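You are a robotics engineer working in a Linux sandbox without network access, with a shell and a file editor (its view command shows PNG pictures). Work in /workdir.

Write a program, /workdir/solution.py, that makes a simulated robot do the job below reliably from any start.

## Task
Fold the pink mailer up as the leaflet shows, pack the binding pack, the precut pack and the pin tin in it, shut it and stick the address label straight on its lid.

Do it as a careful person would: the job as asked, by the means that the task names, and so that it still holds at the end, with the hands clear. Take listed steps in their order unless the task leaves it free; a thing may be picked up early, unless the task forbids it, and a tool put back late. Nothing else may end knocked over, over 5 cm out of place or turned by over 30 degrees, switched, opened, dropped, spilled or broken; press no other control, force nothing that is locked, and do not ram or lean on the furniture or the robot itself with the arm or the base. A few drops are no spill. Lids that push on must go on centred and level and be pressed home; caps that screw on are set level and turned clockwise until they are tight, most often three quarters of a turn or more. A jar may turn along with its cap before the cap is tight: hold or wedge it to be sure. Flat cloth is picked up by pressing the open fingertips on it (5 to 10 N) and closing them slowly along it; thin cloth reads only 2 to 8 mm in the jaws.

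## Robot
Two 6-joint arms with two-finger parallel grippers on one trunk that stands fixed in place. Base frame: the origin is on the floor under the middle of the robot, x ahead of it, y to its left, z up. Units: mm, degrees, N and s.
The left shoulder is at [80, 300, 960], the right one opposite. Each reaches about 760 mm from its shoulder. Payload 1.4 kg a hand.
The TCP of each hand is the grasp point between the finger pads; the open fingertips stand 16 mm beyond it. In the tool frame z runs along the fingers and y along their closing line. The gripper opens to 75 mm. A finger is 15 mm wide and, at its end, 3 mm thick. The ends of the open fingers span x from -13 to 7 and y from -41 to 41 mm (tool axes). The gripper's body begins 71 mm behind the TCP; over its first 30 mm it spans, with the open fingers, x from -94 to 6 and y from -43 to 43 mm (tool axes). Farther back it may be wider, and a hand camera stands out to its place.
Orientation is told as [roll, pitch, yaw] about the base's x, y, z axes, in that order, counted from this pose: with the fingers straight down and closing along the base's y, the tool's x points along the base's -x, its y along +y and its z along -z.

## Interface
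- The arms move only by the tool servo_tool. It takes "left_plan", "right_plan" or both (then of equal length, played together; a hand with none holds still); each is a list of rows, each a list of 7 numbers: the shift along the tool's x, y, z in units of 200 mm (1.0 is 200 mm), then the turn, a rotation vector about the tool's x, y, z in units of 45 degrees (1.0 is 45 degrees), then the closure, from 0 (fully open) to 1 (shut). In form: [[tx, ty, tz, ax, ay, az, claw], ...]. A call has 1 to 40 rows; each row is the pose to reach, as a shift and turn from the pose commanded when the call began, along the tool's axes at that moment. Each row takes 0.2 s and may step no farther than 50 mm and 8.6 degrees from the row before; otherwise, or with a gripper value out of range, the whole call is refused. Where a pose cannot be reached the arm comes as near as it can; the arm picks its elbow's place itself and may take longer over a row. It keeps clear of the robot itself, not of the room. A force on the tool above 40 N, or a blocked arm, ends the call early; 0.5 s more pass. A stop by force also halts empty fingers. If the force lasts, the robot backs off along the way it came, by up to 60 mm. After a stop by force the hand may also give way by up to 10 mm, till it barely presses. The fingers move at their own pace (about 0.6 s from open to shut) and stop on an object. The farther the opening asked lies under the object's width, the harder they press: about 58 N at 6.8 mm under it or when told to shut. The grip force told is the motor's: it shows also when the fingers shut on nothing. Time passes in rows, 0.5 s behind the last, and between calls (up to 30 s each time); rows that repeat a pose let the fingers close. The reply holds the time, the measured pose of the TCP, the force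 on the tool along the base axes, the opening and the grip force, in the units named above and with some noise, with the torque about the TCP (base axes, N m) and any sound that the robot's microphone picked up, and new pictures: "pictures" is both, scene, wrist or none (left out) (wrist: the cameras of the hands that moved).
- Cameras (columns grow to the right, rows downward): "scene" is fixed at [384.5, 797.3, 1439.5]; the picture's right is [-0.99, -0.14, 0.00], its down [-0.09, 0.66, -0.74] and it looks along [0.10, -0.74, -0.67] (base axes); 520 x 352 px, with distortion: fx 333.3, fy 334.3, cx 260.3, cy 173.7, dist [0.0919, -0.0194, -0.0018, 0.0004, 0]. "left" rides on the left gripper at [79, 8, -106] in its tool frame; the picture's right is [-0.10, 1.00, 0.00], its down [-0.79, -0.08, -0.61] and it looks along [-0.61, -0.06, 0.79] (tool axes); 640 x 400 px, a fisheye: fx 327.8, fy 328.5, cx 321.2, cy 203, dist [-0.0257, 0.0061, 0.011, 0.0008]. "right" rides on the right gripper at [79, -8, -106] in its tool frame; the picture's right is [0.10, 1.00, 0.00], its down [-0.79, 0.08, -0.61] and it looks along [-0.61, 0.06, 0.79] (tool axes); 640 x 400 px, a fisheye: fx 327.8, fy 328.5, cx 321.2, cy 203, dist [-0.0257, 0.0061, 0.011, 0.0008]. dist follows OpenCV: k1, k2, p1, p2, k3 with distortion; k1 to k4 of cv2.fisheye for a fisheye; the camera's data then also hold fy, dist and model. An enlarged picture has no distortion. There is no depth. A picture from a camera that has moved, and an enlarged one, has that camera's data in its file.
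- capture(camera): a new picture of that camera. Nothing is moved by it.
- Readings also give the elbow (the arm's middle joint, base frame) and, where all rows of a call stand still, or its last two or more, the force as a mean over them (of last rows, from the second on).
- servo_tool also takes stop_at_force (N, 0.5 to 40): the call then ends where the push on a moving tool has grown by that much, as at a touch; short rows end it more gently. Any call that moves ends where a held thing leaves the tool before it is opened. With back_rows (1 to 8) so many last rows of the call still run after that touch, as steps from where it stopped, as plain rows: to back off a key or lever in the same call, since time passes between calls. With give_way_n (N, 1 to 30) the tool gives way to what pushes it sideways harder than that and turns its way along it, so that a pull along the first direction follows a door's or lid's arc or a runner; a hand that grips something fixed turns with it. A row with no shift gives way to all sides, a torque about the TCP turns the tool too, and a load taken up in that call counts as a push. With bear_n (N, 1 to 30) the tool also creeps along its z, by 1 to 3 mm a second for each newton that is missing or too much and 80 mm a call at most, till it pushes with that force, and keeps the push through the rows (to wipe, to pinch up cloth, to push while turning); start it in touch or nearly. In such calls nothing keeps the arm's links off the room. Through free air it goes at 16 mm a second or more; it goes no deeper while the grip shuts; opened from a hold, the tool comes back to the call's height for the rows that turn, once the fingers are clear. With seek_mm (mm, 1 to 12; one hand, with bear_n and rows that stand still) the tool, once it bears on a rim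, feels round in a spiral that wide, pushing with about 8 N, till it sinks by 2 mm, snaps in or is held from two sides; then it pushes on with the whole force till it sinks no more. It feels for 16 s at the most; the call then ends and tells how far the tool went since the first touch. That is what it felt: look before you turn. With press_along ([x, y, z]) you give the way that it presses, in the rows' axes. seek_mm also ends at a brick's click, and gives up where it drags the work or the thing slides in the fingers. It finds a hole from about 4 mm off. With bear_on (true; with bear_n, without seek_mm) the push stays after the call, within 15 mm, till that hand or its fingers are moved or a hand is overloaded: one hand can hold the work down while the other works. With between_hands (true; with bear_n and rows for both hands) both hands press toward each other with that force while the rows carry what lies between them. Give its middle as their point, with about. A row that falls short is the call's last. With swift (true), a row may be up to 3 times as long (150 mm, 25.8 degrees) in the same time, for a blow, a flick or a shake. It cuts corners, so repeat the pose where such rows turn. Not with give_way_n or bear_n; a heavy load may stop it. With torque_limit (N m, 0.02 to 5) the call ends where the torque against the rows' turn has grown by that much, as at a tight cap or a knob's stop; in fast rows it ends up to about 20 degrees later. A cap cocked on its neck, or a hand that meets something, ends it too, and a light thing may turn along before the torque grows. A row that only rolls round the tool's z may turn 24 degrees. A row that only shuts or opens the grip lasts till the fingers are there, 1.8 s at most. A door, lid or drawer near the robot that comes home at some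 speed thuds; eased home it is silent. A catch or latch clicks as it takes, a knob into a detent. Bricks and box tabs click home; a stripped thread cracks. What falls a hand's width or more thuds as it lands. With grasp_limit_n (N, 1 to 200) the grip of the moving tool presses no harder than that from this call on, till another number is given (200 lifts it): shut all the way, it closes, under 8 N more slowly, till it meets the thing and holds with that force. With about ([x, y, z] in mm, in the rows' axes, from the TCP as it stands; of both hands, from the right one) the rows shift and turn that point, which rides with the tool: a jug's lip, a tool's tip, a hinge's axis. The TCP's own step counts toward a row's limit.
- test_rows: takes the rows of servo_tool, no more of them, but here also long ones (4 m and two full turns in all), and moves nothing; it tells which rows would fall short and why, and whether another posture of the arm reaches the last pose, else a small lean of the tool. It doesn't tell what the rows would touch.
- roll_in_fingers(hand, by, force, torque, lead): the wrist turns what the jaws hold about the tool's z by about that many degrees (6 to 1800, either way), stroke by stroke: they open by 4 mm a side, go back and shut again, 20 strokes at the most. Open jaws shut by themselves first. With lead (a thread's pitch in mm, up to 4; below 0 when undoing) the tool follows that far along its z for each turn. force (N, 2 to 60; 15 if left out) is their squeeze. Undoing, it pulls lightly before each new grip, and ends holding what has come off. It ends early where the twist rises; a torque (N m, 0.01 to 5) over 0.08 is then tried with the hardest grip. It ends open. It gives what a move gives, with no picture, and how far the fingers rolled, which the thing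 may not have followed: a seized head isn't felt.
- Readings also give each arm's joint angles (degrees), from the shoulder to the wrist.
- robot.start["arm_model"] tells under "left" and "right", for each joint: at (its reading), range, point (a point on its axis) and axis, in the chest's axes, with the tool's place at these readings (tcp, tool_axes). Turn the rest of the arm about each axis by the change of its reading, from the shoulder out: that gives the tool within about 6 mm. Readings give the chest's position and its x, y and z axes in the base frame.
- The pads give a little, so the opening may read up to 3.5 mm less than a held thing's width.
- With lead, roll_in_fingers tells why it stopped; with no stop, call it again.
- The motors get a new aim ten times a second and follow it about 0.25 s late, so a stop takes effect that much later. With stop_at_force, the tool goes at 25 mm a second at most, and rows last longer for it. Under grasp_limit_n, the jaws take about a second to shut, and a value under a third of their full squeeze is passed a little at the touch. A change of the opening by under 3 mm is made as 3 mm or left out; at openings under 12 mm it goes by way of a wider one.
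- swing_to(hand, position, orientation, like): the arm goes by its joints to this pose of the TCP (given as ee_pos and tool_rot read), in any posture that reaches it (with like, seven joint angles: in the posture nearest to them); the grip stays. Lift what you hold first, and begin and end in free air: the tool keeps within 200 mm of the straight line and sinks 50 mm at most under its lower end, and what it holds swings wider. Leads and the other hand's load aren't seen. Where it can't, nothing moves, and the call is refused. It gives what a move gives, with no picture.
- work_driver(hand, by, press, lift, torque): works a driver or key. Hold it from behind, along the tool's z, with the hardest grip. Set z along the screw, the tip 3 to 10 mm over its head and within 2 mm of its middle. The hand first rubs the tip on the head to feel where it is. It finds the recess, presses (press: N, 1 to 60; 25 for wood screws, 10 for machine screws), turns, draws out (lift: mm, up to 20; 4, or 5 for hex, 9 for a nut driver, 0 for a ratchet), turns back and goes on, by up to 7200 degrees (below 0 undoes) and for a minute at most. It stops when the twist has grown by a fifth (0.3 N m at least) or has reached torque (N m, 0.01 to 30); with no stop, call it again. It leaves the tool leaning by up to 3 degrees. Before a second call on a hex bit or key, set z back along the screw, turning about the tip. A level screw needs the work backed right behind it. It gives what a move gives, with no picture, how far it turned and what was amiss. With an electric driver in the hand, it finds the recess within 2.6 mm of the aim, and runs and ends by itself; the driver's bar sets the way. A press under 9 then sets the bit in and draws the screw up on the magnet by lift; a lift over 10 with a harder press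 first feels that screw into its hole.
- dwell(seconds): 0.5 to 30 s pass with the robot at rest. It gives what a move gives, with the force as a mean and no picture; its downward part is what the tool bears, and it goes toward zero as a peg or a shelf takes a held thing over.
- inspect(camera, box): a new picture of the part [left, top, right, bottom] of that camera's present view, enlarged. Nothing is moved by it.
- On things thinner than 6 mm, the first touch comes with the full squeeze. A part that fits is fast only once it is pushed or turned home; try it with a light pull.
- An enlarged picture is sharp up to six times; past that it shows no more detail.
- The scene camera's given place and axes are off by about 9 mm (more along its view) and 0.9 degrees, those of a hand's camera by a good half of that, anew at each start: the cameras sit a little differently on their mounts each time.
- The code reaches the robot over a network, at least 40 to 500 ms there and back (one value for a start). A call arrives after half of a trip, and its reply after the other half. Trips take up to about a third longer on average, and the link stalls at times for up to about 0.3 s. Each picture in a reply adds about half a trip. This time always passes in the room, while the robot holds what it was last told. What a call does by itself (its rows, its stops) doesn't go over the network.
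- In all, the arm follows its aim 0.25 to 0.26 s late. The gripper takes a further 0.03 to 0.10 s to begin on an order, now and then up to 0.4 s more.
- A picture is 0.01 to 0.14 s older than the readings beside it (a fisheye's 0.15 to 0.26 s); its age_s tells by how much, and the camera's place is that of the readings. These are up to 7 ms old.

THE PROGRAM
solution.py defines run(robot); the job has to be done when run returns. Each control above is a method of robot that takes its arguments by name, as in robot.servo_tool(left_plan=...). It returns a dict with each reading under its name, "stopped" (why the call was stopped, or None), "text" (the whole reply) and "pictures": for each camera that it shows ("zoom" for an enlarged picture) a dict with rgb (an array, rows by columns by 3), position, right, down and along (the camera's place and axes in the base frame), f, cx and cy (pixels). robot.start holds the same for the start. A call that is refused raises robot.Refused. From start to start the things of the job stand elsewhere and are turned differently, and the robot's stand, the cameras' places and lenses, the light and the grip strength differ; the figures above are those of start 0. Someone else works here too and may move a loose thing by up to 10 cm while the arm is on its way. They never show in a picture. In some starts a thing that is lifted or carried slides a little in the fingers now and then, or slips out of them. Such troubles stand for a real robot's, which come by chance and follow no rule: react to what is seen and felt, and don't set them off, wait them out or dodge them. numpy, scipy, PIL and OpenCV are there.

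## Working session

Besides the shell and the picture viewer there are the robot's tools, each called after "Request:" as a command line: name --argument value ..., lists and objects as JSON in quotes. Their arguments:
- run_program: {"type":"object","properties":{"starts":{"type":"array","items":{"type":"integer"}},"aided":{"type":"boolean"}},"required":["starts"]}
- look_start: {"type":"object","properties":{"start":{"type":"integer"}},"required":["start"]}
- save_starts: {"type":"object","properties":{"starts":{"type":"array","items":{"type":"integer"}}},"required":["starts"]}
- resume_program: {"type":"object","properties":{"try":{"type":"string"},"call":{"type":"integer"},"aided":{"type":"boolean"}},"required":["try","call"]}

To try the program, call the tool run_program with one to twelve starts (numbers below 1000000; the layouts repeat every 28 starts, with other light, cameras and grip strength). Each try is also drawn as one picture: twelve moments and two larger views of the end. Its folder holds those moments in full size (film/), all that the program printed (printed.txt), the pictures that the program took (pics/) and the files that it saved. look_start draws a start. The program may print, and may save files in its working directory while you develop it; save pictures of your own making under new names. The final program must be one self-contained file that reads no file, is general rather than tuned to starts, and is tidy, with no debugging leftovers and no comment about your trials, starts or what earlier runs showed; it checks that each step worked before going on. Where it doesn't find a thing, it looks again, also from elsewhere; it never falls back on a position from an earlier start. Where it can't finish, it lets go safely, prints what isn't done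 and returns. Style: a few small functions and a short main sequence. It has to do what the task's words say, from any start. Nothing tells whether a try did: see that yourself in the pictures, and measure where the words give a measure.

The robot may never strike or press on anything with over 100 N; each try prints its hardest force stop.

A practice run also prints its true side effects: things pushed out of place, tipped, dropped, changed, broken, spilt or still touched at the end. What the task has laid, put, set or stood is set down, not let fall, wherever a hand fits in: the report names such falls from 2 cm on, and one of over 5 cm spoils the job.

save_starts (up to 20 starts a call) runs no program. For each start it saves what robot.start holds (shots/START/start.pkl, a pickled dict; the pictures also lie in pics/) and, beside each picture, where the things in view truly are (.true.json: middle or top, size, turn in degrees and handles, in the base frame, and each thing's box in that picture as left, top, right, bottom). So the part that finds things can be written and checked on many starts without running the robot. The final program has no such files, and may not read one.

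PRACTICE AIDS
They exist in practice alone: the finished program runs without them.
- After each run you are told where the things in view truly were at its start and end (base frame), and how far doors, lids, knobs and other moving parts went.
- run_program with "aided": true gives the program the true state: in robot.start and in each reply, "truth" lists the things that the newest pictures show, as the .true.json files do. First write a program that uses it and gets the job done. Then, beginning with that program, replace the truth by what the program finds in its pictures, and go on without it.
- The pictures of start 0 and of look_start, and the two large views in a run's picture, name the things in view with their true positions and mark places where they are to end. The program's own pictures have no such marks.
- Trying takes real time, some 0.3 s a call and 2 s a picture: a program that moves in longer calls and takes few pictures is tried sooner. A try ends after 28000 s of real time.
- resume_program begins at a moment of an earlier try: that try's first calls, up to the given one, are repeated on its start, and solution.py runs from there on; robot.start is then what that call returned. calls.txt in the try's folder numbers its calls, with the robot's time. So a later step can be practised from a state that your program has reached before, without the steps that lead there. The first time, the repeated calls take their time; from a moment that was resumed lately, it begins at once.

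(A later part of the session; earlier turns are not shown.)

```bash
cd /workdir; cat final/e_view.py final/f_see.py
```

```text
# ---------------------------------------------------------------- pictures

def camera_pose(picture):
    u, _, vt = np.linalg.svd(np.column_stack([picture['right'], picture['down'], picture['along']]))
    return pose(picture['position'], u @ vt)


class View:
    """A picture with its lens; T is the camera's pose."""

    def __init__(self, picture):
        self.rgb, self.T = picture['rgb'], camera_pose(picture)
        self.focus = vec(picture['f'], picture.get('fy') or picture['f'])
        self.centre = vec(picture['cx'], picture['cy'])
        self.fisheye = picture.get('model') == 'fisheye'
        self.lens = picture.get('dist', np.zeros(5))

    def project(self, points):
        p = (points - self.T[:3, 3]) @ self.T[:3, :3]
        k = self.lens
        if self.fisheye:
            angle = np.arctan2(norm(p[..., :2]), p[..., 2])
            xy = unit(p[..., :2]) * (angle * np.polyval([*k[3::-1], 1], np.minimum(angle ** 2, 1.8)))[..., None]
        else:
            xy = p[..., :2] / np.maximum(p[..., 2:], 1)
            r2 = np.minimum((xy ** 2).sum(-1, keepdims=True), 2)
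            xy = xy * (np.polyval([k[4], k[1], k[0], 1], r2) + 2 * xy @ [[k[3]], [k[2]]]) + r2 * (k[3], k[2])
        return np.float32(xy * self.focus + self.centre)

    def sample(self, image, pixels, outside=0):
        """The image's values at these pixels (an array of rows of them)."""
        return cv2.remap(image, pixels, None, cv2.INTER_LINEAR, borderValue=outside)

    def develop(self, tint, hands):
        """Takes the colour cast out, and marks what is pink and what the robot hides."""
        self.colour = cv2.GaussianBlur(np.float32(self.rgb / tint), (0, 0), 0.7)
        self.light = self.colour.mean(2)
        self.red, self.blue = ((self.colour[..., k] - self.colour[..., 1]) / (self.light + 20) for k in (0, 2))
        self.pink = np.min([self.red + self.blue, 4 * self.blue + 0.25, 2.5 * self.red], 0)
        self.open = np.ones(self.light.shape, np.float32)
        for hand in hands:
            self.hide(hand)
        return self

    def hide(self, hand):
        balls, tool = hand.balls(hand.joints()), hand.pose()
        away = norm(balls - self.T[:3, 3])
        ahead = (balls - self.T[:3, 3]) @ self.T[:3, 2] > np.maximum(0.3 * away, 2 * RADII)
        sizes = self.focus[0] * (1.2 * RADII + 4) / away
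        for p, size in zip(self.project(balls[2:][ahead[2:]]), sizes[2:][ahead[2:]]):
            cv2.circle(self.open, np.int32(p).tolist(), int(size), 0, -1)
        for s in (1, -1):
            corners = [(x, s * (hand.opening() / 2 + y), z) for x, z, thick in FINGER for y in (-1, thick + 1)]
            points = apply(tool, corners)
            if ((points - self.T[:3, 3]) @ self.T[:3, 2]).min() > 10:
                hull = cv2.convexHull(np.int32(self.project(points)))
                cv2.fillConvexPoly(self.open, hull, 0)
                cv2.polylines(self.open, [hull], True, 0, int(6 * self.focus[0] / away[0]) + 1)


FINGER = [(7, 18, 3), (-5, 18, 3), (7, -26, 14), (-55, -35, 14), (7, -48, 22), (-94, -48, 22)]


def tint_of(rgb):
    """The colour cast of a picture, from its bright and nearly grey parts."""
    pixels = cv2.blur(np.float32(rgb), (3, 3))[::4, ::4].reshape(-1, 3) + 4
    red, _, blue = np.log(pixels / pixels[:, 1:2]).T
    grey = (pixels[:, 1] > 90) & (pixels.max(1) < 250) & (red + blue < 0.1) & (abs(red - 0.1) < 0.2) & (blue > -0.4)
    if grey.sum() < 50:
        return vec(1.1, 1, 0.9)
    return np.exp([np.median(red[grey]), 0, np.percentile(blue[grey], 65)])


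def photograph(rig, camera, reply):
    """The reply's picture, from where the camera truly is."""
    view = View(next(iter(reply['pictures'].values())))
    if camera == 'scene':
        view.T = rig.scene.T @ nudge(rig.scene_flaws) @ inv(rig.scene.T) @ view.T
    else:
        hand = getattr(rig, camera)
        view.T = hand.pose() @ hand.camera @ nudge(hand.flaws[6:12])
    return view.develop(rig.tints.setdefault(camera, tint_of(view.rgb)), rig.hands)


def hand_view(hand):
    return photograph(hand.rig, hand.name, hand.rig.call('capture', camera=hand.name))


def scene_view(rig, points=None):
    """The scene camera's picture, enlarged about these points if any are given."""
    if points is None:
        return photograph(rig, 'scene', rig.call('capture', camera='scene'))
    pixels, size = rig.scene.project(points), rig.scene.rgb.shape[1::-1]
    low, high = np.clip(pixels.min(0) - 20, 0, np.subtract(size, 60)), np.clip(pixels.max(0) + 20, 60, size)
    return photograph(rig, 'scene', rig.call('inspect', camera='scene', box=np.int32([*low, *high]).tolist()))


# ---------------------------------------------------------------- seeing the mailer

PINK = 0.12


def search(views, images, points, weights, places, yaws):
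    """The pose on the table at which the images' values at the points, weighted, add up highest, and that sum."""
    best = (-np.inf, None)
    for yaw in yaws:
        poses = lying(*places.T, yaw)
        scores = sum(v.sample(image, v.project(apply(poses, points))) for v, image in zip(views, images)) @ weights
        best = max(best, (scores.max(), poses[scores.argmax()]), key=lambda found: found[0])
    return best[::-1]


def search_near(views, images, points, weights, M, span, turn, count=7):
    steps = np.linspace(-1, 1, count)
    return search(views, images, points, weights, M[:2, 3] + span * grid(steps, steps), yaw_of(M) + turn * steps)[0]


def search_mailer(views, angles, M=None, span=110, turn=35):
    """Roughly where the mailer is: near M, or anywhere."""
    images = [(np.float32(v.pink > PINK) - 0.6) * v.open for v in views]
    points = surface(angles)[::7]
    weights = np.ones(len(points))
    if M is None:
        M = search(views, images, points, weights, grid(range(240, 660, 25), range(-300, 380, 25)), range(0, 360, 10))[0]
    else:
        M = search_near(views, images, points, weights, M, span, turn, 15)
    return search_near(views, images, points, weights, M, 20, 8, 9)


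def first_hits(frames, eye, rays):
    """The nearest panel that each ray meets (-1: none), and how far away."""
    back = inv(frames)
    origin, way = apply(back, eye)[:, None], unit(rays) @ np.swapaxes(back[:, :3, :3], 1, 2)
    far = (1 - origin[..., 2]) / (way[..., 2] + 1e-12)
    far[(far < 0) | (panel_at(origin + far[..., None] * way) != np.arange(len(frames))[:, None])] = np.inf
    return np.where(np.isfinite(far.min(0)), far.argmin(0), -1), far.min(0)


class Edges:
    """The mailer's edges that a view should show, and where it does show them, within a reach in mm."""

    def __init__(self, view, frames, panels, reach):
        self.eye = view.T[:3, 3]
        self.predict(view, frames, np.flatnonzero(np.isin(RIM_PANEL, panels)), reach < 7)
        self.found, self.planes = np.zeros(0, bool), np.zeros((0, 3))
        if len(self.index):
            self.match(view, reach)

    def predict(self, view, frames, index, with_inner):
        panel = RIM_PANEL[index]
        points, normal = placed(frames, panel, RIM[index]), frames[panel, :3, 2]
        out = placed(frames, panel, (RIM + RIM_OUT)[index]) - points
        rays = points - self.eye
        across = np.cross(unit(rays), np.cross(normal, out))
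        facing = (unit(across) * out).sum(1)
        length, across = norm(across), unit(across) * np.sign(facing)[:, None]
        beyond, far = first_hits(frames, self.eye, rays + 2.5 * across)
        marked = (abs((frames[beyond, :3, 2] * normal).sum(1)) < 0.9) | (abs(far - norm(rays)) > 15)
        shown = (first_hits(frames, self.eye, rays - 1.5 * out)[0] == panel) & (abs(facing) > 0.1)
        shown &= (beyond < 0) | (marked & with_inner)
        shown &= (view.sample(view.open, view.project(points)[None])[0] > 0.9) & (unit(rays) @ view.T[:3, 2] > 0.3)
        self.index, self.points, self.across, self.outer = index[shown], points[shown], across[shown], beyond[shown] < 0
        self.pixel = norm(rays[shown]) / view.focus[0]
        self.weight = length[shown] * np.where(self.outer, 1, 0.4)

    def match(self, view, reach):
        n = int(reach / np.median(self.pixel)) + 1
        offsets = np.arange(-n - 3, n + 4) * self.pixel[:, None]
        pixels = view.project(self.points[:, None] + offsets[..., None] * self.across[:, None])
        colour, pink, seen = (view.sample(image, pixels) for image in (view.colour, view.pink, view.open))
        contrast = norm(colour[:, 2:] - colour[:, :-2]) / (colour[:, 1:-1].mean(2) + 20)
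        before, here, after = contrast[:, 1:-3], contrast[:, 2:-2], contrast[:, 3:-1]
        fits = (pink[:, :-6] > PINK) & ((pink[:, 6:] < PINK) == self.outer[:, None]) & (seen[:, :-6] * seen[:, 6:] > 0.9)
        fits &= (here > 0.07) & (here >= before) & (here > after)
        best = np.arange(len(fits)), (fits * np.minimum(here, 0.3) * (1 - 0.6 * abs(np.linspace(-1, 1, 2 * n + 1)))).argmax(1)
        shift = 0.5 * (after - before)[best] / np.maximum((2 * here - before - after)[best], 1e-6)
        self.found = fits[best]
        self.offset = offsets[:, 3:-3][best] + np.clip(shift, -0.5, 0.5) * self.pixel
        rays = self.points - self.eye
        self.planes = self.across - unit(rays) * (self.offset / norm(rays))[:, None]

    def misses(self, frames):
        """How far the found edges lie from those of these frames."""
        index = self.index[self.found]
        return ((placed(frames, RIM_PANEL[index], RIM[index]) - self.eye) * self.planes[self.found]).sum(1)

    def score(self):
        return self.weight @ (self.found - 0.4)


class Estimate:
    """The mailer's pose and angles that fit the views best, given a guess and how far off it may be."""

    def __init__(self, views, M, angles, spread, doubts, reach=12):
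        self.views, self.guess, self.names = views, (M, angles), list(doubts)
        self.spread = np.r_[spread, list(doubts.values())]
        self.x = np.zeros(len(self.spread))
        unsure = [name for name in NAMES if doubts.get(name, 0) > 6]
        for near in (reach, reach / 1.5, reach / 2.5):
            self.refine(panels_without(unsure), near)
        for k, name in enumerate(unsure):
            self.scan(name, panels_without(unsure[k + 1:]))
        for near in (5, 3.5, 2.5, 2):
            self.refine(panels_without([]), near)
        self.M, self.angles = self.state(self.x)
        self.doubts = dict(zip(self.names, np.sqrt(np.diag(self.covariance))[6:]))
        found = np.concatenate([e.found[e.outer] for e in self.edges])
        self.seen, self.agreement = found.sum(), found.sum() / (len(found) + 1e-9)

    def state(self, x):
        M, angles = self.guess
        return M @ nudge(x[:6]), angles | {name: angles[name] + d for name, d in zip(self.names, x[6:])}

    def frames(self, x):
        M, angles = self.state(x)
        return M @ folded(angles)

    def scan(self, name, panels):
        """Tries one crease at all likely angles."""
        k = 6 + self.names.index(name)
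        moved = np.setdiff1d(panels, panels_without([name]))
        step = 220 / np.ptp(RIM[np.isin(RIM_PANEL, moved)] @ (*PANELS[name][2], 0)).clip(40)
        best = (-np.inf, self.x)
        for turn in np.arange(-2.5 * self.spread[k], 2.5 * self.spread[k], step):
            x = np.where(np.arange(len(self.x)) == k, turn, self.x)
            score = sum(Edges(v, self.frames(x), moved, 2.5).score() for v in self.views) - (turn / self.spread[k]) ** 2
            best = max(best, (score, x), key=lambda tried: tried[0])
        self.x = best[1]

    def refine(self, panels, reach):
        self.edges = [Edges(v, self.frames(self.x), panels, reach) for v in self.views]
        noise = np.concatenate([np.hypot(e.pixel, 0.8)[e.found] for e in self.edges])
        weight = np.concatenate([e.weight[e.found] for e in self.edges]) / noise ** 2
        tries = map(self.frames, self.x + 0.01 * np.eye(len(self.x) + 1, len(self.x), -1))
        misses = np.array([np.concatenate([e.misses(frames) for e in self.edges]) for frames in tries])
        J, step = (misses[1:] - misses[0]) / 0.01, 0 * self.x
        for _ in range(6):
            trust = weight / (1 + ((misses[0] + step @ J) / np.maximum(reach / 4, 0.7 * noise)) ** 2)
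            self.covariance = inv(J * trust @ J.T + np.diag(self.spread ** -2))
            step = -self.covariance @ (J * trust @ misses[0] + self.x / self.spread ** 2)
        self.x = self.x + step


def panels_without(names):
    """The panels that hang on none of these creases."""
    kept = [None]
    for name, panel in PANELS.items():
        if name not in names and panel[0] in kept:
            kept.append(name)
    return [NAMES.index(name) for name in kept[1:]]


# ---------------------------------------------------------------- calibrating on the flat blank

FLAW_SPREAD = np.repeat([3, 3, 0.7, 1], [6, 3, 3, 6])
SCENE_SPREAD = np.repeat([7, 0.6], 3)
SIGHTING_NOISE = np.diag(np.repeat([0.6, 0.15], 3) ** 2)


def sight_blank(rig, view, hand, batch):
    """Notes how the blank lies before a camera."""
    M = search_mailer([view], rig.box.angles, rig.box.M, 45, 8)
    seen = Estimate([view], M, rig.box.angles, np.repeat([25, 5], 3), {}, 20)
    if seen.seen > 60 and seen.agreement > 0.7:
        weights = np.linalg.cholesky(inv(seen.covariance + SIGHTING_NOISE)).T
        q = hand.solve(hand.reading())[0] if hand else np.zeros(6)
        rig.sightings.append((hand.side if hand else 0, batch, q, inv(view.T) @ seen.M, weights))


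def fit_flaws(rig, blanks):
    """Finds the arms' and cameras' flaws, and the blank's place in each batch, that explain the sightings."""
    sides, batches, q, seen, weights = map(np.array, zip(*rig.sightings))
    spread = np.r_[FLAW_SPREAD, FLAW_SPREAD, SCENE_SPREAD]

    def misfit(x):
        cameras = np.tile(rig.scene.T @ nudge(x[36:42]), (len(q), 1, 1))
        for hand, flaws in zip(rig.hands, (x[:18], x[18:36])):
            own = q[sides == hand.side]
            cameras[sides == hand.side] = hand.forward(own + slack(own, flaws)) @ hand.camera @ nudge(flaws[6:12])
        lay = lying(*x[42:].reshape(-1, 3)[batches].T)
        return np.r_[(weights @ change(seen, inv(cameras) @ lay)[..., None]).ravel(), x[:42] / spread]

    start = np.r_[rig.left.flaws, rig.right.flaws, rig.scene_flaws, np.ravel([(*M[:2, 3], yaw_of(M)) for M in blanks])]
    x = least_squares(misfit, start, loss='soft_l1', f_scale=2, max_nfev=8).x
    rig.left.flaws, rig.right.flaws, rig.scene_flaws = x[:18], x[18:36], x[36:42]
    blanks[:] = lying(*x[42:].reshape(-1, 3).T)
    rig.box.M = blanks[-1]


def viewpoints(hand, count, chance):
    """Tool poses, as unlike as may be, from which the hand's camera sees the blank well."""
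    def some(low, high):
        return chance.uniform(low, high, 3000)

    R = lean(hand.side * some(-130, 40), some(0, 55), some(-110, 110))
    targets = apply(hand.rig.box.M, np.c_[some(-60, 60), some(0, 110), some(0, 0)])
    T = at(targets - (R @ hand.camera[:3, 2]) * some(260, 380)[:, None], R, hand.camera[:3, 3])
    q, margin = hand.solve(T)
    balls = hand.balls(q)
    good = (margin > 10) & ((balls[..., 2] - RADII).min(1) > TABLE + 105) & (balls[..., 0].max(1) < 590)
    good &= (stand_gap(balls) > 40) & (arm_gap(balls, hand.other.balls(hand.other.joints())) > 60)
    good &= ((R @ hand.camera[:3, 2])[:, 2] < -0.6) & (abs(balls[:, :12, 1]).max(1) < 400)
    T, q = T[good], q[good] * (1.5, 2, 1.5, 1, 1, 0.7)
    chosen = [norm(q - q.mean(0)).argmin()]
    while len(chosen) < min(count, len(q)):
        chosen.append(norm(q[:, None] - q[chosen]).min(1).argmax())
    tour = chosen[:1]
    while len(tour) < len(chosen):
        tour.append(min(set(chosen) - set(tour), key=lambda k: norm(q[k] - q[tour[-1]])))
    return T[tour]


def find_blank(rig):
    """Looks for the flat blank all over the table, with the hands' cameras too if need be."""
    flat = Mailer(EYE).angles
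    for view in itertools.chain([scene_view(rig)], (look_from(hand, 60 * hand.side) for hand in rig.hands)):
        seen = Estimate([view], search_mailer([view], flat), flat, np.repeat([15, 3], 3), {}, 20)
        if seen.seen > 100 and seen.agreement > 0.7:
            heart = apply(seen.M, HEART)
            heart += (heart - view.T[:3, 3]) * (heart[2] - TABLE) / (view.T[2, 3] - heart[2])
            rig.box = Mailer(lying(*heart[:2], yaw_of(seen.M)) @ pose(-HEART))
            return
    raise Failed('the flat mailer was not found')


def look_from(hand, y, towards=0):
    """A view of the table from high up."""
    hand.travel(at((340, y, 1020), lean(towards, 0)))
    hand.set_gap(75, hold=3)
    view = hand_view(hand)
    return view


def calibrate(rig, count):
    """Looks at the flat blank from many postures, to learn where the hands and cameras truly are."""
    for _ in range(3):
        kept, batch = list(rig.sightings), len(rig.blanks)
        rig.blanks.append(rig.box.M)
        sight_blank(rig, scene_view(rig, rig.box.points()), None, batch)
        for hand in rig.hands:
            for T in viewpoints(hand, count, np.random.default_rng(batch)):
                hand.travel(T, 75)
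                hand.set_gap(75)
                sight_blank(rig, hand_view(hand), hand, batch)
                if rig.sightings:
                    fit_flaws(rig, rig.blanks)
            hand.rest()
        view = scene_view(rig, rig.box.points())
        again = Estimate([view], rig.box.M, rig.box.angles, (3, 3, 1, 0.3, 0.3, 1), {}, 5)
        if again.agreement > 0.6 and len(rig.sightings) - len(kept) > count:
            return
        rig.sightings = kept
        find_blank(rig)
    raise Failed('the hands could not be calibrated on the blank')
```

```bash
cd /workdir; cat exp/steps.py exp/steps2.py; cat exp/e25.py
```

```text
EDGE = 300
OTHER = {'left': 'right', 'right': 'left'}
SPOTS = [(s * u, v) for s in (1, -1) for u, v in ((124, 0), (115, 86), (115, -86), (110, 185), (50, -90), (50, 180), (60, 0))]

def aim(h, az, tilt, roll, rake=0):
    return lean(box.yaw + 90 - SIDE[h] * (90 - az), tilt, SIDE[h] * roll) @ rot((0, 1, 0), -rake)

def spot(h, u, v, w):
    return box.W(-SIDE[h] * u, v, w)

def between(M0, M1, t, centre=(0, 0, 0)):
    turn = rotvec(M1[:3, :3] @ M0[:3, :3].T)[2]
    c0, c1 = apply(M0, centre), apply(M1, centre)
    return pose(c0 + (c1 - c0) * t, rot(UP, turn * t) @ M0[:3, :3]) @ pose(-np.array(centre, float))

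def slide_step(g, M1):
    n = int(max(np.linalg.norm(apply(M1, p) - box.W(*p)) for p in ((-130, 0, 0), (130, 0, 0))) / 30) + 2
    Ms = [between(box.M, M1, t, (0, 55, 0)) for t in np.linspace(0, 1, n)]
    R = {h: lean(-25 * SIDE[h], -3, 0) for h in SIDE}
    kw = dict(bear_n=1.5, press_along=[float(v) for v in R['left'].T @ -UP])
    tracks = [[apply(M, (*s, 0)) for M in Ms] for s in SPOTS]
    good = {h: [t for t in tracks if min(p[0] for p in t) > EDGE + 35 and min(ik(h, at(p, R[h]))[1] for p in (t[0], t[-1])) > 8] for h in SIDE}
    a, b = max(((a, b) for a in good['left'] for b in good['right']), key=lambda ab: min(p[1] - q[1] for p, q in zip(*ab)))
    track = {'left': a, 'right': b}
    p = {h: track[h][0].copy() for h in SIDE}
    for h in SIDE: g.ttravel(h, at(p[h] + 60 * UP, R[h]), claw=1)
    way(g, {h: [(at(p[h] + 15 * UP, R[h]), 0), (at(p[h], R[h]), 0)] for h in SIDE}, step=15)
    way(g, {h: [(at(p[h], R[h]), 0)] for h in SIDE}, hold=5, **kw)
    offset = {h: g.tip(h) - p[h] for h in SIDE}
    for k in range(1, n + 8):
        lag = {h: (track[h][min(k, n - 1)] + offset[h] - g.tip(h)) * (1, 1, 0) for h in SIDE}
        if k >= n and max(np.linalg.norm(e) for e in lag.values()) < 4: break
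        p = {h: p[h] + lag[h] * min(0.8, 35 / np.linalg.norm(lag[h])) for h in SIDE}
        way(g, {h: [(at(p[h], R[h]), 0)] for h in SIDE}, step=4, hold=1, **kw)
    say('   calls', k, n, lag)
    way(g, {h: [(at(track[h][-1] + 5 * UP, R[h]), 0), (at(track[h][-1] + 70 * UP, R[h]), 0)] for h in SIDE}, step=15)
    for h in SIDE: g.swing(h, lifted(g.cmd[h], 10))
    box.M = M1

def slide_to(g, goal, tol=15):
    for _ in range(6):
        c = vec(0, 55, 0)
        miss = max(np.linalg.norm(apply(goal, p) - box.W(*p)) for p in ((-100, -100, 0), (100, 100, 0)))
        if miss < tol: return
        slide_step(g, between(box.M, goal, min(1.08, 200 / miss), c)); observe(g, f'slid {miss:.0f}')

def front_wall(g, u=45, tilt0=12):
    H = at(spot('left', 50, 42, 3), aim('left', 0, 42, 0))
    press(g, 'left', H, 24); observe(g, 'held')
    h = 'right'; C = Crease(box.M, 'front', u); L = 61.3; depth = 75 * np.sin(np.radians(tilt0)) - 4
    def W(p, tilt, gap, F=(0, 0, 0)):
        R = lean(C.az, tilt, 90) @ rot((0, 1, 0), -15); e = low_point(R, gap)
        return load(h, at(p, R, e), vec(*F), e), gap
    g.ttravel(h, W(C.p(L + 6, 70), tilt0, 75)[0], claw=0)
    go(g, h, W(C.p(L + 6, -depth), tilt0, 75), step=12, hold=1)
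    def arc(a):
        tilt, gap = np.interp(a, (0, 50), (tilt0, 22)), np.interp(a, (20, 90), (75, 30))
        e = C.arc(a, L) + depth * lean(C.az, tilt)[:, 2] if a < 68 else C.arc(a, L - depth)
        return W(e, tilt, gap, -np.interp(a, (0, 40, 70, 100), (6, 5, 3, 1.5)) * C.dir(a) + np.interp(a, (0, 140), (1.2, 2.2)) * C.dir(a + 90))
    go(g, h, W(C.p(L, -depth), tilt0, 75, -6 * C.x), step=6, hold=1)
    go(g, h, *[arc(a) for a in range(0, 40, 2)]); observe(g, '40'); g.look('', [330, 110, 570, 260], h)
    go(g, h, *[arc(a) for a in range(40, 145, 4)], hold=1); observe(g, 'peak', front=138)
    g.call('dwell', seconds=30)
    go(g, h, *[W(C.arc(a, L - 12), 18, 30) for a in range(140, 69, -10)]); observe(g, 'free', front=85)
    T = hold_pose(box.F('front', front=88), (62, -90), (-np.sin(np.radians(25)), np.cos(np.radians(25))), -1)
    go(g, h, (T, 30), step=15, hold=1); go(g, h, (T, 0), hold=4); g.rep(h, 'grip'); audit('grip', h, [(T, 0, {})])
    unpress(g, 'left', H, 100); observe(g, 'gripped', front=88)
    box.G = inv(box.M) @ T

def carry(g, h, M1, **kw):
    go(g, h, *[lifted(between(box.M, M1, t) @ box.G, 3 * (t < 1)) for t in np.linspace(0.1, 1, 10)], hold=2, **kw)
    box.M = M1

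def bearing(h, force=8):
    return load(h, box.M @ box.G, (0, 0, -force))

def tipped(h, roll, pitch, pivot=150):
    """The mailer's pose with the side of this hand and the back raised."""
    s = SIDE[h]
    return box.M @ about(vec(s * pivot, 0, 0), (0, s, 0), roll) @ about(vec(0, -58.5, 0), (1, 0, 0), pitch)

LID_GRIP = hold_pose(np.eye(4), (-55, 212), (np.cos(np.radians(13)), -np.sin(np.radians(13))), -1)
def lid_hand(M, back, lid): return M @ panel_poses({'back': back, 'lid': lid})['lid'] @ LID_GRIP

def take_lid(g):
    h, o = 'left', 'right'
    M0 = box.M; up = tipped(h, 16, 5); T = lid_hand(up, 0, 0)
    g.ttravel(h, lifted(backed(T, 90), 60), claw=0.3)
    go(g, o, up @ box.G, step=10, hold=2); observe(g, 'tipped'); box.M = M0
    go(g, h, backed(T, 90), T, step=20, hold=1)
    go(g, h, (T, 0), hold=4); g.rep(h, 'lid grip')

def back_wall(g, peak=166):
    h, o = 'left', 'right'; M0 = box.M
    ts = np.linspace(0.1, 1, 10)
    Ms = [tipped(h, 16 * (1 - t * t), 5 * (1 - t)) for t in ts]
    way(g, {h: [(lid_hand(M, 35 * t, 5 * t), 0) for M, t in zip(Ms, ts)], o: [(M @ box.G, 0) for M in Ms]})
    go(g, o, bearing(o, 12), step=10); observe(g, 'raised', back=50); box.M = M0
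    D = [box.D(0, 1, 0), UP]; f = None
    for keys in ([(45, 0), (55, -10)], [(65, -22), (75, -35)], [(90, -50), (105, -60), (120, -68), (135, -74)], [(150, -80), (peak - 6, -84), (peak, -86)]):
        f = steer(g, h, [(lid_hand(M0, b, l), 0, D) for b, l in keys], f, tol=6); observe(g, str(keys[-1])); box.M = M0
    g.call('dwell', seconds=30)
    steer(g, h, [(lid_hand(M0, b, l), 0, D) for b, l in [(150, -72), (130, -56), (110, -40), (97, -25)]], tol=6); observe(g, 'back'); box.M = M0
    T = lid_hand(M0, 92, -30)
    go(g, h, T, (T, 50), hold=2); go(g, h, backed(T, 100)); observe(g, 'free', back=88, lid=-33); need('back', 80, 100)

def ear(g, h, wall, peak=150, r=40, dwell=0):
    name = f'{h} {wall} ear'
    C = Crease(box.M, name, {'front': -58.5 - 32, 'back': 58.5 + 16}[wall], box.angles)
    def R(a):
        if wall == 'back': return aim(h, *(vec(-8, 50, 80) + vec(45, -5, 25) * max(a, 0) / 150))
        return aim(h, -12, 45, 15)
    def T(a, behind=5): return at(C.arc(a, r, behind), R(a))
    a0 = box.angles.get(name, 0)
    start = at(C.arc(a0, r + 8, 22) if a0 < 30 else C.arc(a0, r, 14), R(a0)); entry = [backed(start, 60), start]
    angles = np.linspace(a0, peak, int((peak - a0) / 17) + 2)
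    leave = [T(peak - 30), T(100), T(65), backed(T(65), 70)]
    audit(name, h, [(backed(entry[1], d), 0, {}) for d in (0, 30, 60, 90)]); audit(name, h, [(T(a), 0, {name: a}) for a in angles])
    g.ttravel(h, lifted(entry[0], 40), claw=1)
    go(g, h, *entry, step=20); M0 = box.M
    steer(g, h, [(T(a), 0, [C.dir(a + 90)]) for a in (*angles, peak)], limit=4); observe(g, name); box.M = M0
    for _ in range(dwell): g.call('dwell', seconds=30)
    go(g, h, *leave, lifted(leave[-1], 40)); observe(g, 'free', **{name: 85}); box.M = M0; need(name, 65, 100)

def chain_pose(h, C, outer, top, r, tilt, rake, gap, lead):
    p = C.arc(outer, 62) + 4.7 * C.dir(outer + top / 2) + r * C.dir(outer + top) - 1.5 * C.dir(outer + top + 90)
    R = aim(h, 0, tilt, 90, rake); e = vec(1, -SIDE[h] * (gap / 2 + lead), 18)
    return at(p, R, e), gap, [C.dir(outer + top + 90), C.dir(outer + top)]

def under_chain(g, h):
    o = OTHER[h]; M0 = box.M
    C = Crease(M0, h + ' outer', -12)
    under = at(C.p(107, 6), aim(h, 0, 50, 90))
    outside = at(C.p(150, 12), aim(h, 0, 50, 90))
    g.ttravel(h, lifted(outside, 80), claw=1)
    go(g, h, outside, step=20)
    go(g, o, tipped(h, 8, 2, 150 if h == 'left' else 93) @ box.G, step=10, hold=2); observe(g, 'tipped'); box.M = M0
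    go(g, h, under, step=15)
    way(g, {h: [chain_pose(h, C, 14, 3, 42, 50, 0, 0, 3)[:2], chain_pose(h, C, 26, 10, 41, 50, 3, 0, 3)[:2]], o: [(M0 @ box.G, 0), (bearing(o), 0)]}, step=10); observe(g, 'lifted'); box.M = M0

def roll_chain(g, h):
    M0 = box.M; C = Crease(M0, h + ' outer', -12)
    keys = np.array([(45, 20, 38, 50, 5, 0, 3), (90, 45, 33, 40, 20, 10, 3), (90, 90, 40, 15, 25, 58, 1.5), (90, 130, 47, 5, 25, 54, 0), (90, 165, 53, 2, 25, 26, 0)], float)
    f = None; least = []
    for a, b in zip(keys, keys[1:]):
        ks = [a + (b - a) * t for t in (0.25, 0.5, 0.75, 1)]
        path = [chain_pose(h, C, *k) for k in ks]
        least += [(*p[:2], {h + ' outer': k[0], h + ' top': k[1] / 2, h + ' inner': k[1] / 2}) for p, k in zip(path, ks)]
        f = steer(g, h, path, f, limit=4, step=12); observe(g, str(b[:2])); box.M = M0
    audit('side wall', h, least)
    T = lambda z: at(C.p(-2.4, z), aim(h, 0, 0, 90, 25))
    go(g, h, (T(18), 0), hold=6, grasp_limit_n=5); g.rep(h, 'pinch')
    for F in (8, 12, 15):
        r = go(g, h, (load(h, T(12), (0, 0, -F)), 0), step=4, hold=3)
        if 'click' in r.get('heard', ''): break
    observe(g, 'pinched', **{h + ' outer': 90, h + ' top': 90, h + ' inner': 90}); need(h + ' top', 83, 97)
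    go(g, h, (T(10), 0), (T(10), 20), (T(25), 20), hold=1)
    return T(25)

def side_grip(h): return inv(box.M) @ at(Crease(box.M, h + ' outer', -12).p(-2.4, 25), aim(h, 0, 0, 90, 25))

def side_wall(g, h):
    under_chain(g, h)
    return roll_chain(g, h)
from scipy.spatial import cKDTree
XYZ = np.eye(3)
def reach(g, h, T, gap=None, tol=2):
    return steer(g, h, [(T, gap, XYZ)], None, limit=3, tol=tol, hold=1)

def panel_points(name):
    poly = np.array(PANELS[name][3], np.float32); lo, hi = poly.min(0), poly.max(0)
    P = [(u, v, 1) for u in np.linspace(lo[0], hi[0], int((hi[0] - lo[0]) / 12) + 2) for v in np.linspace(lo[1], hi[1], int((hi[1] - lo[1]) / 12) + 2) if cv2.pointPolygonTest(poly, (u, v), True) > -3]
    return np.array(P)
CLOUD = {n: panel_points(n) for n in PANELS}

def route(g, h, T, claw=None, held=0):
    tree = cKDTree(np.vstack([apply(box.M @ P, CLOUD[n]) for n, P in panel_poses(box.angles).items()]))
    other = g.true(OTHER[h], g.cmd[OTHER[h]])
    gap = 75 * (1 - min(g.claw[h], g.claw[h] if claw is None else claw))
    def room(T):
        c = np.vstack([spheres(h, T), apply(T, [(0, s * gap / 2, z) for s in (1, -1) for z in (10, -25)] + [(-45, 0, -35), (0, 0, 10)])])
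        r = np.concatenate([SPH[:, 3], (9, 14, 9, 14, 20, held)])
        return min((tree.query(c)[0] - r).min(), (c[:, 2] - r).min() - 740, stand_gap(h, T), arm_gap(*((T, other) if h == 'left' else (other, T))))
    def least(qs):
        return min(room(joint_frames(h, a + (b - a) * t)[2]) for a, b in zip(qs, qs[1:]) for t in np.linspace(0, 1, int(np.abs(b - a).max() / 4) + 2))
    T0 = g.true(h, g.cmd[h]); q0, q1 = ik(h, T0)[0], ik(h, T)[0]
    want = min(room(T0), room(T), 25) - 3
    def drawn(q, k): return q + k * vec(0, -22, 8, 10, 0, 0)
    options = [[], [drawn(q0, 1), drawn(q1, 1)], [drawn(q0, 1)], [drawn(q1, 1)], [drawn(q0, 2), drawn(q1, 2)], [drawn(q0, 3), drawn(q1, 3)]]
    best = (-99, None)
    for via in options:
        via = [np.clip(q, Q_LOW + 8, Q_HIGH - 8) for q in via]
        m = least([q0, *via, q1])
        if m > best[0]: best = (m, via)
        if m >= want: break
    if best[0] < want: say('   route', h, 'room', int(best[0]), 'want', int(want), 'via', len(best[1]))
    g.ttravel(h, *[joint_frames(h, q)[2] for q in best[1]], T, claw=claw)

def pack(g, h, name, width, across, slot, place_az, rake):
    t = g.parts[name]; p = vec(*t['centre'][:2], 747)
    az0 = np.degrees(np.arctan2(p[1] - 300 * SIDE[h], p[0] - 60))
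    az = min((t['yaw'] + a for a in across), key=lambda a: abs((a - az0 + 180) % 360 - 180))
    T = at(p, lean(az, rake)); P = at(box.W(*slot, 8), lean(box.yaw + place_az, rake))
    route(g, h, lifted(backed(T, 30), 40), claw=0)
    go(g, h, lifted(T, 25), step=25); reach(g, h, T)
    go(g, h, (g.true(h, g.cmd[h]), 0), hold=6, grasp_limit_n=12); g.rep(h, 'grip ' + name)
    go(g, h, lifted(T, 20), lifted(backed(T, 30), 40), step=20)
    route(g, h, lifted(P, 95), held=40)
    audit(name, h, [(lifted(P, d), width + 5, {}) for d in (0, 20, 40)])
    reach(g, h, lifted(P, 25)); reach(g, h, P); g.rep(h, 'set')
    go(g, h, (g.true(h, g.cmd[h]), width + 6), hold=2)
    go(g, h, lifted(P, 100), step=20); observe(g, name)
    if not DRY:
        g.call('capture', camera=h); t = g.parts[name]; say('   ', apply(inv(box.M), t['centre']), t['yaw'] - box.yaw, t['tilt'])

def home(g, h): route(g, h, at((300, 300 * SIDE[h], 930), lean(0, 0)))

def hold_wall(g, h):
    box.G = side_grip(h); T = box.M @ box.G
    route(g, h, lifted(T, 70), claw=1 - 28 / 75)
    go(g, h, lifted(T, 45)); reach(g, h, T)
    go(g, h, (g.true(h, g.cmd[h]), 0), hold=6, grasp_limit_n=20); g.rep(h, 'hold')

def drop_wall(g, h):
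    T = box.M @ box.G
    go(g, h, T, (T, 25), hold=2); go(g, h, lifted(T, 75))

def wrap(g, h, name, along, dip, rake, flip, peak, r=42, dwell=1):
    C = Crease(box.M, name, along, box.angles); M0 = box.M
    side = flip * -SIDE[h]
    R = axes(-C.dir(dip), y=side * C.dir(dip + 90)) @ rot((0, 1, 0), rake)
    def T(a, slack, r=r, behind=3):
        p = C.arc(a, r, behind); gap = float(np.clip((p - C.o) @ C.dir(dip + 90) + 1 + slack, 20, 74))
        return at(p, R, vec(1, side * gap / 2, 18)), gap
    angles = [*np.arange(0, peak - 10, 15), peak]
    path = [T(a, np.interp(a, (dip + 100, peak), (28, 0)), behind=np.interp(a, (0, 90), (6, 1))) for a in angles]
    entry = [T(-25, 28, r + 45), T(-25, 28)]
    audit(name, h, [(*p, {}) for p in entry]); audit(name, h, [(*p, {name: a}) for p, a in zip(path, angles)])
    route(g, h, entry[0][0], claw=1 - entry[0][1] / 75)
    go(g, h, *entry, step=20)
    f = None; rides = OTHER[h], g.true(OTHER[h])
    for k in range(0, len(path), 3):
        f = steer(g, h, [(*p, [C.dir(a + 90), C.dir(a)]) for p, a in zip(path[k:k + 3], angles[k:k + 3])], f, limit=4, rides=rides, tol=5); observe(g, f'{name} {angles[k:k + 3][-1]}'); box.M = M0
    for _ in range(dwell): g.call('dwell', seconds=30)
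    leave = [T(peak - 20, 25), T(110, 28), T(85, 28)]
    go(g, h, *leave, (backed(leave[-1][0], 55), 74), step=15); observe(g, 'free', **{name: 90})

def clamp(g, h, T, gap=40, back=60):
    audit('clamp', h, [(backed(T, d), gap, {}) for d in (0, 20, 40, back)])
    route(g, h, backed(T, back), claw=1 - gap / 75)
    go(g, h, backed(T, 20), step=20); reach(g, h, T)
    go(g, h, (g.true(h, g.cmd[h]), 0), hold=6, grasp_limit_n=30); g.rep(h, 'clamp'); observe(g, 'clamped')

def unclamp(g, h, gap=30, back=60):
    T = g.true(h)
    go(g, h, T, (T, gap), hold=2); go(g, h, backed(T, back), step=20)

def corner(h, rake=28):
    s = -SIDE[h]; a = np.radians(rake)
    return hold_pose(box.F('lid'), (s * 48, 224), (-s * np.cos(a), -np.sin(a)), s)

def swing_lid(g, h, T, keys, **kw):
    """keys: (mailer pose, lid angle); T is the clamp's pose now."""
    G = inv(box.F('lid')) @ T; path = []; M0, l0 = box.M, box.angles['lid']
    for M, l in keys:
        path += [between(M0, M, t) @ panel_poses({**box.angles, 'lid': l0 + (l - l0) * t})['lid'] @ G for t in np.linspace(0.2, 1, 5)]
        M0, l0 = M, l
    go(g, h, *path, step=15, hold=1); reach(g, h, path[-1], tol=3)
    box.M = M0; box.angles['lid'] = l0
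    return path[-1]
RESUME = (47, 377)
def main(g):
    home(g, 'left')
    pack(g, 'right', 'binding pack', 40, (0, 180), (8, 4), 90, 20)
    home(g, 'right')
    pack(g, 'left', 'pin tin', 60, (90, -90), (52.5, 2), 0, 26)
    pack(g, 'left', 'precut pack', 52, (0, 90, 180, -90), (-46.5, 2), 0, 10)
    home(g, 'left'); observe(g, 'packed')
```

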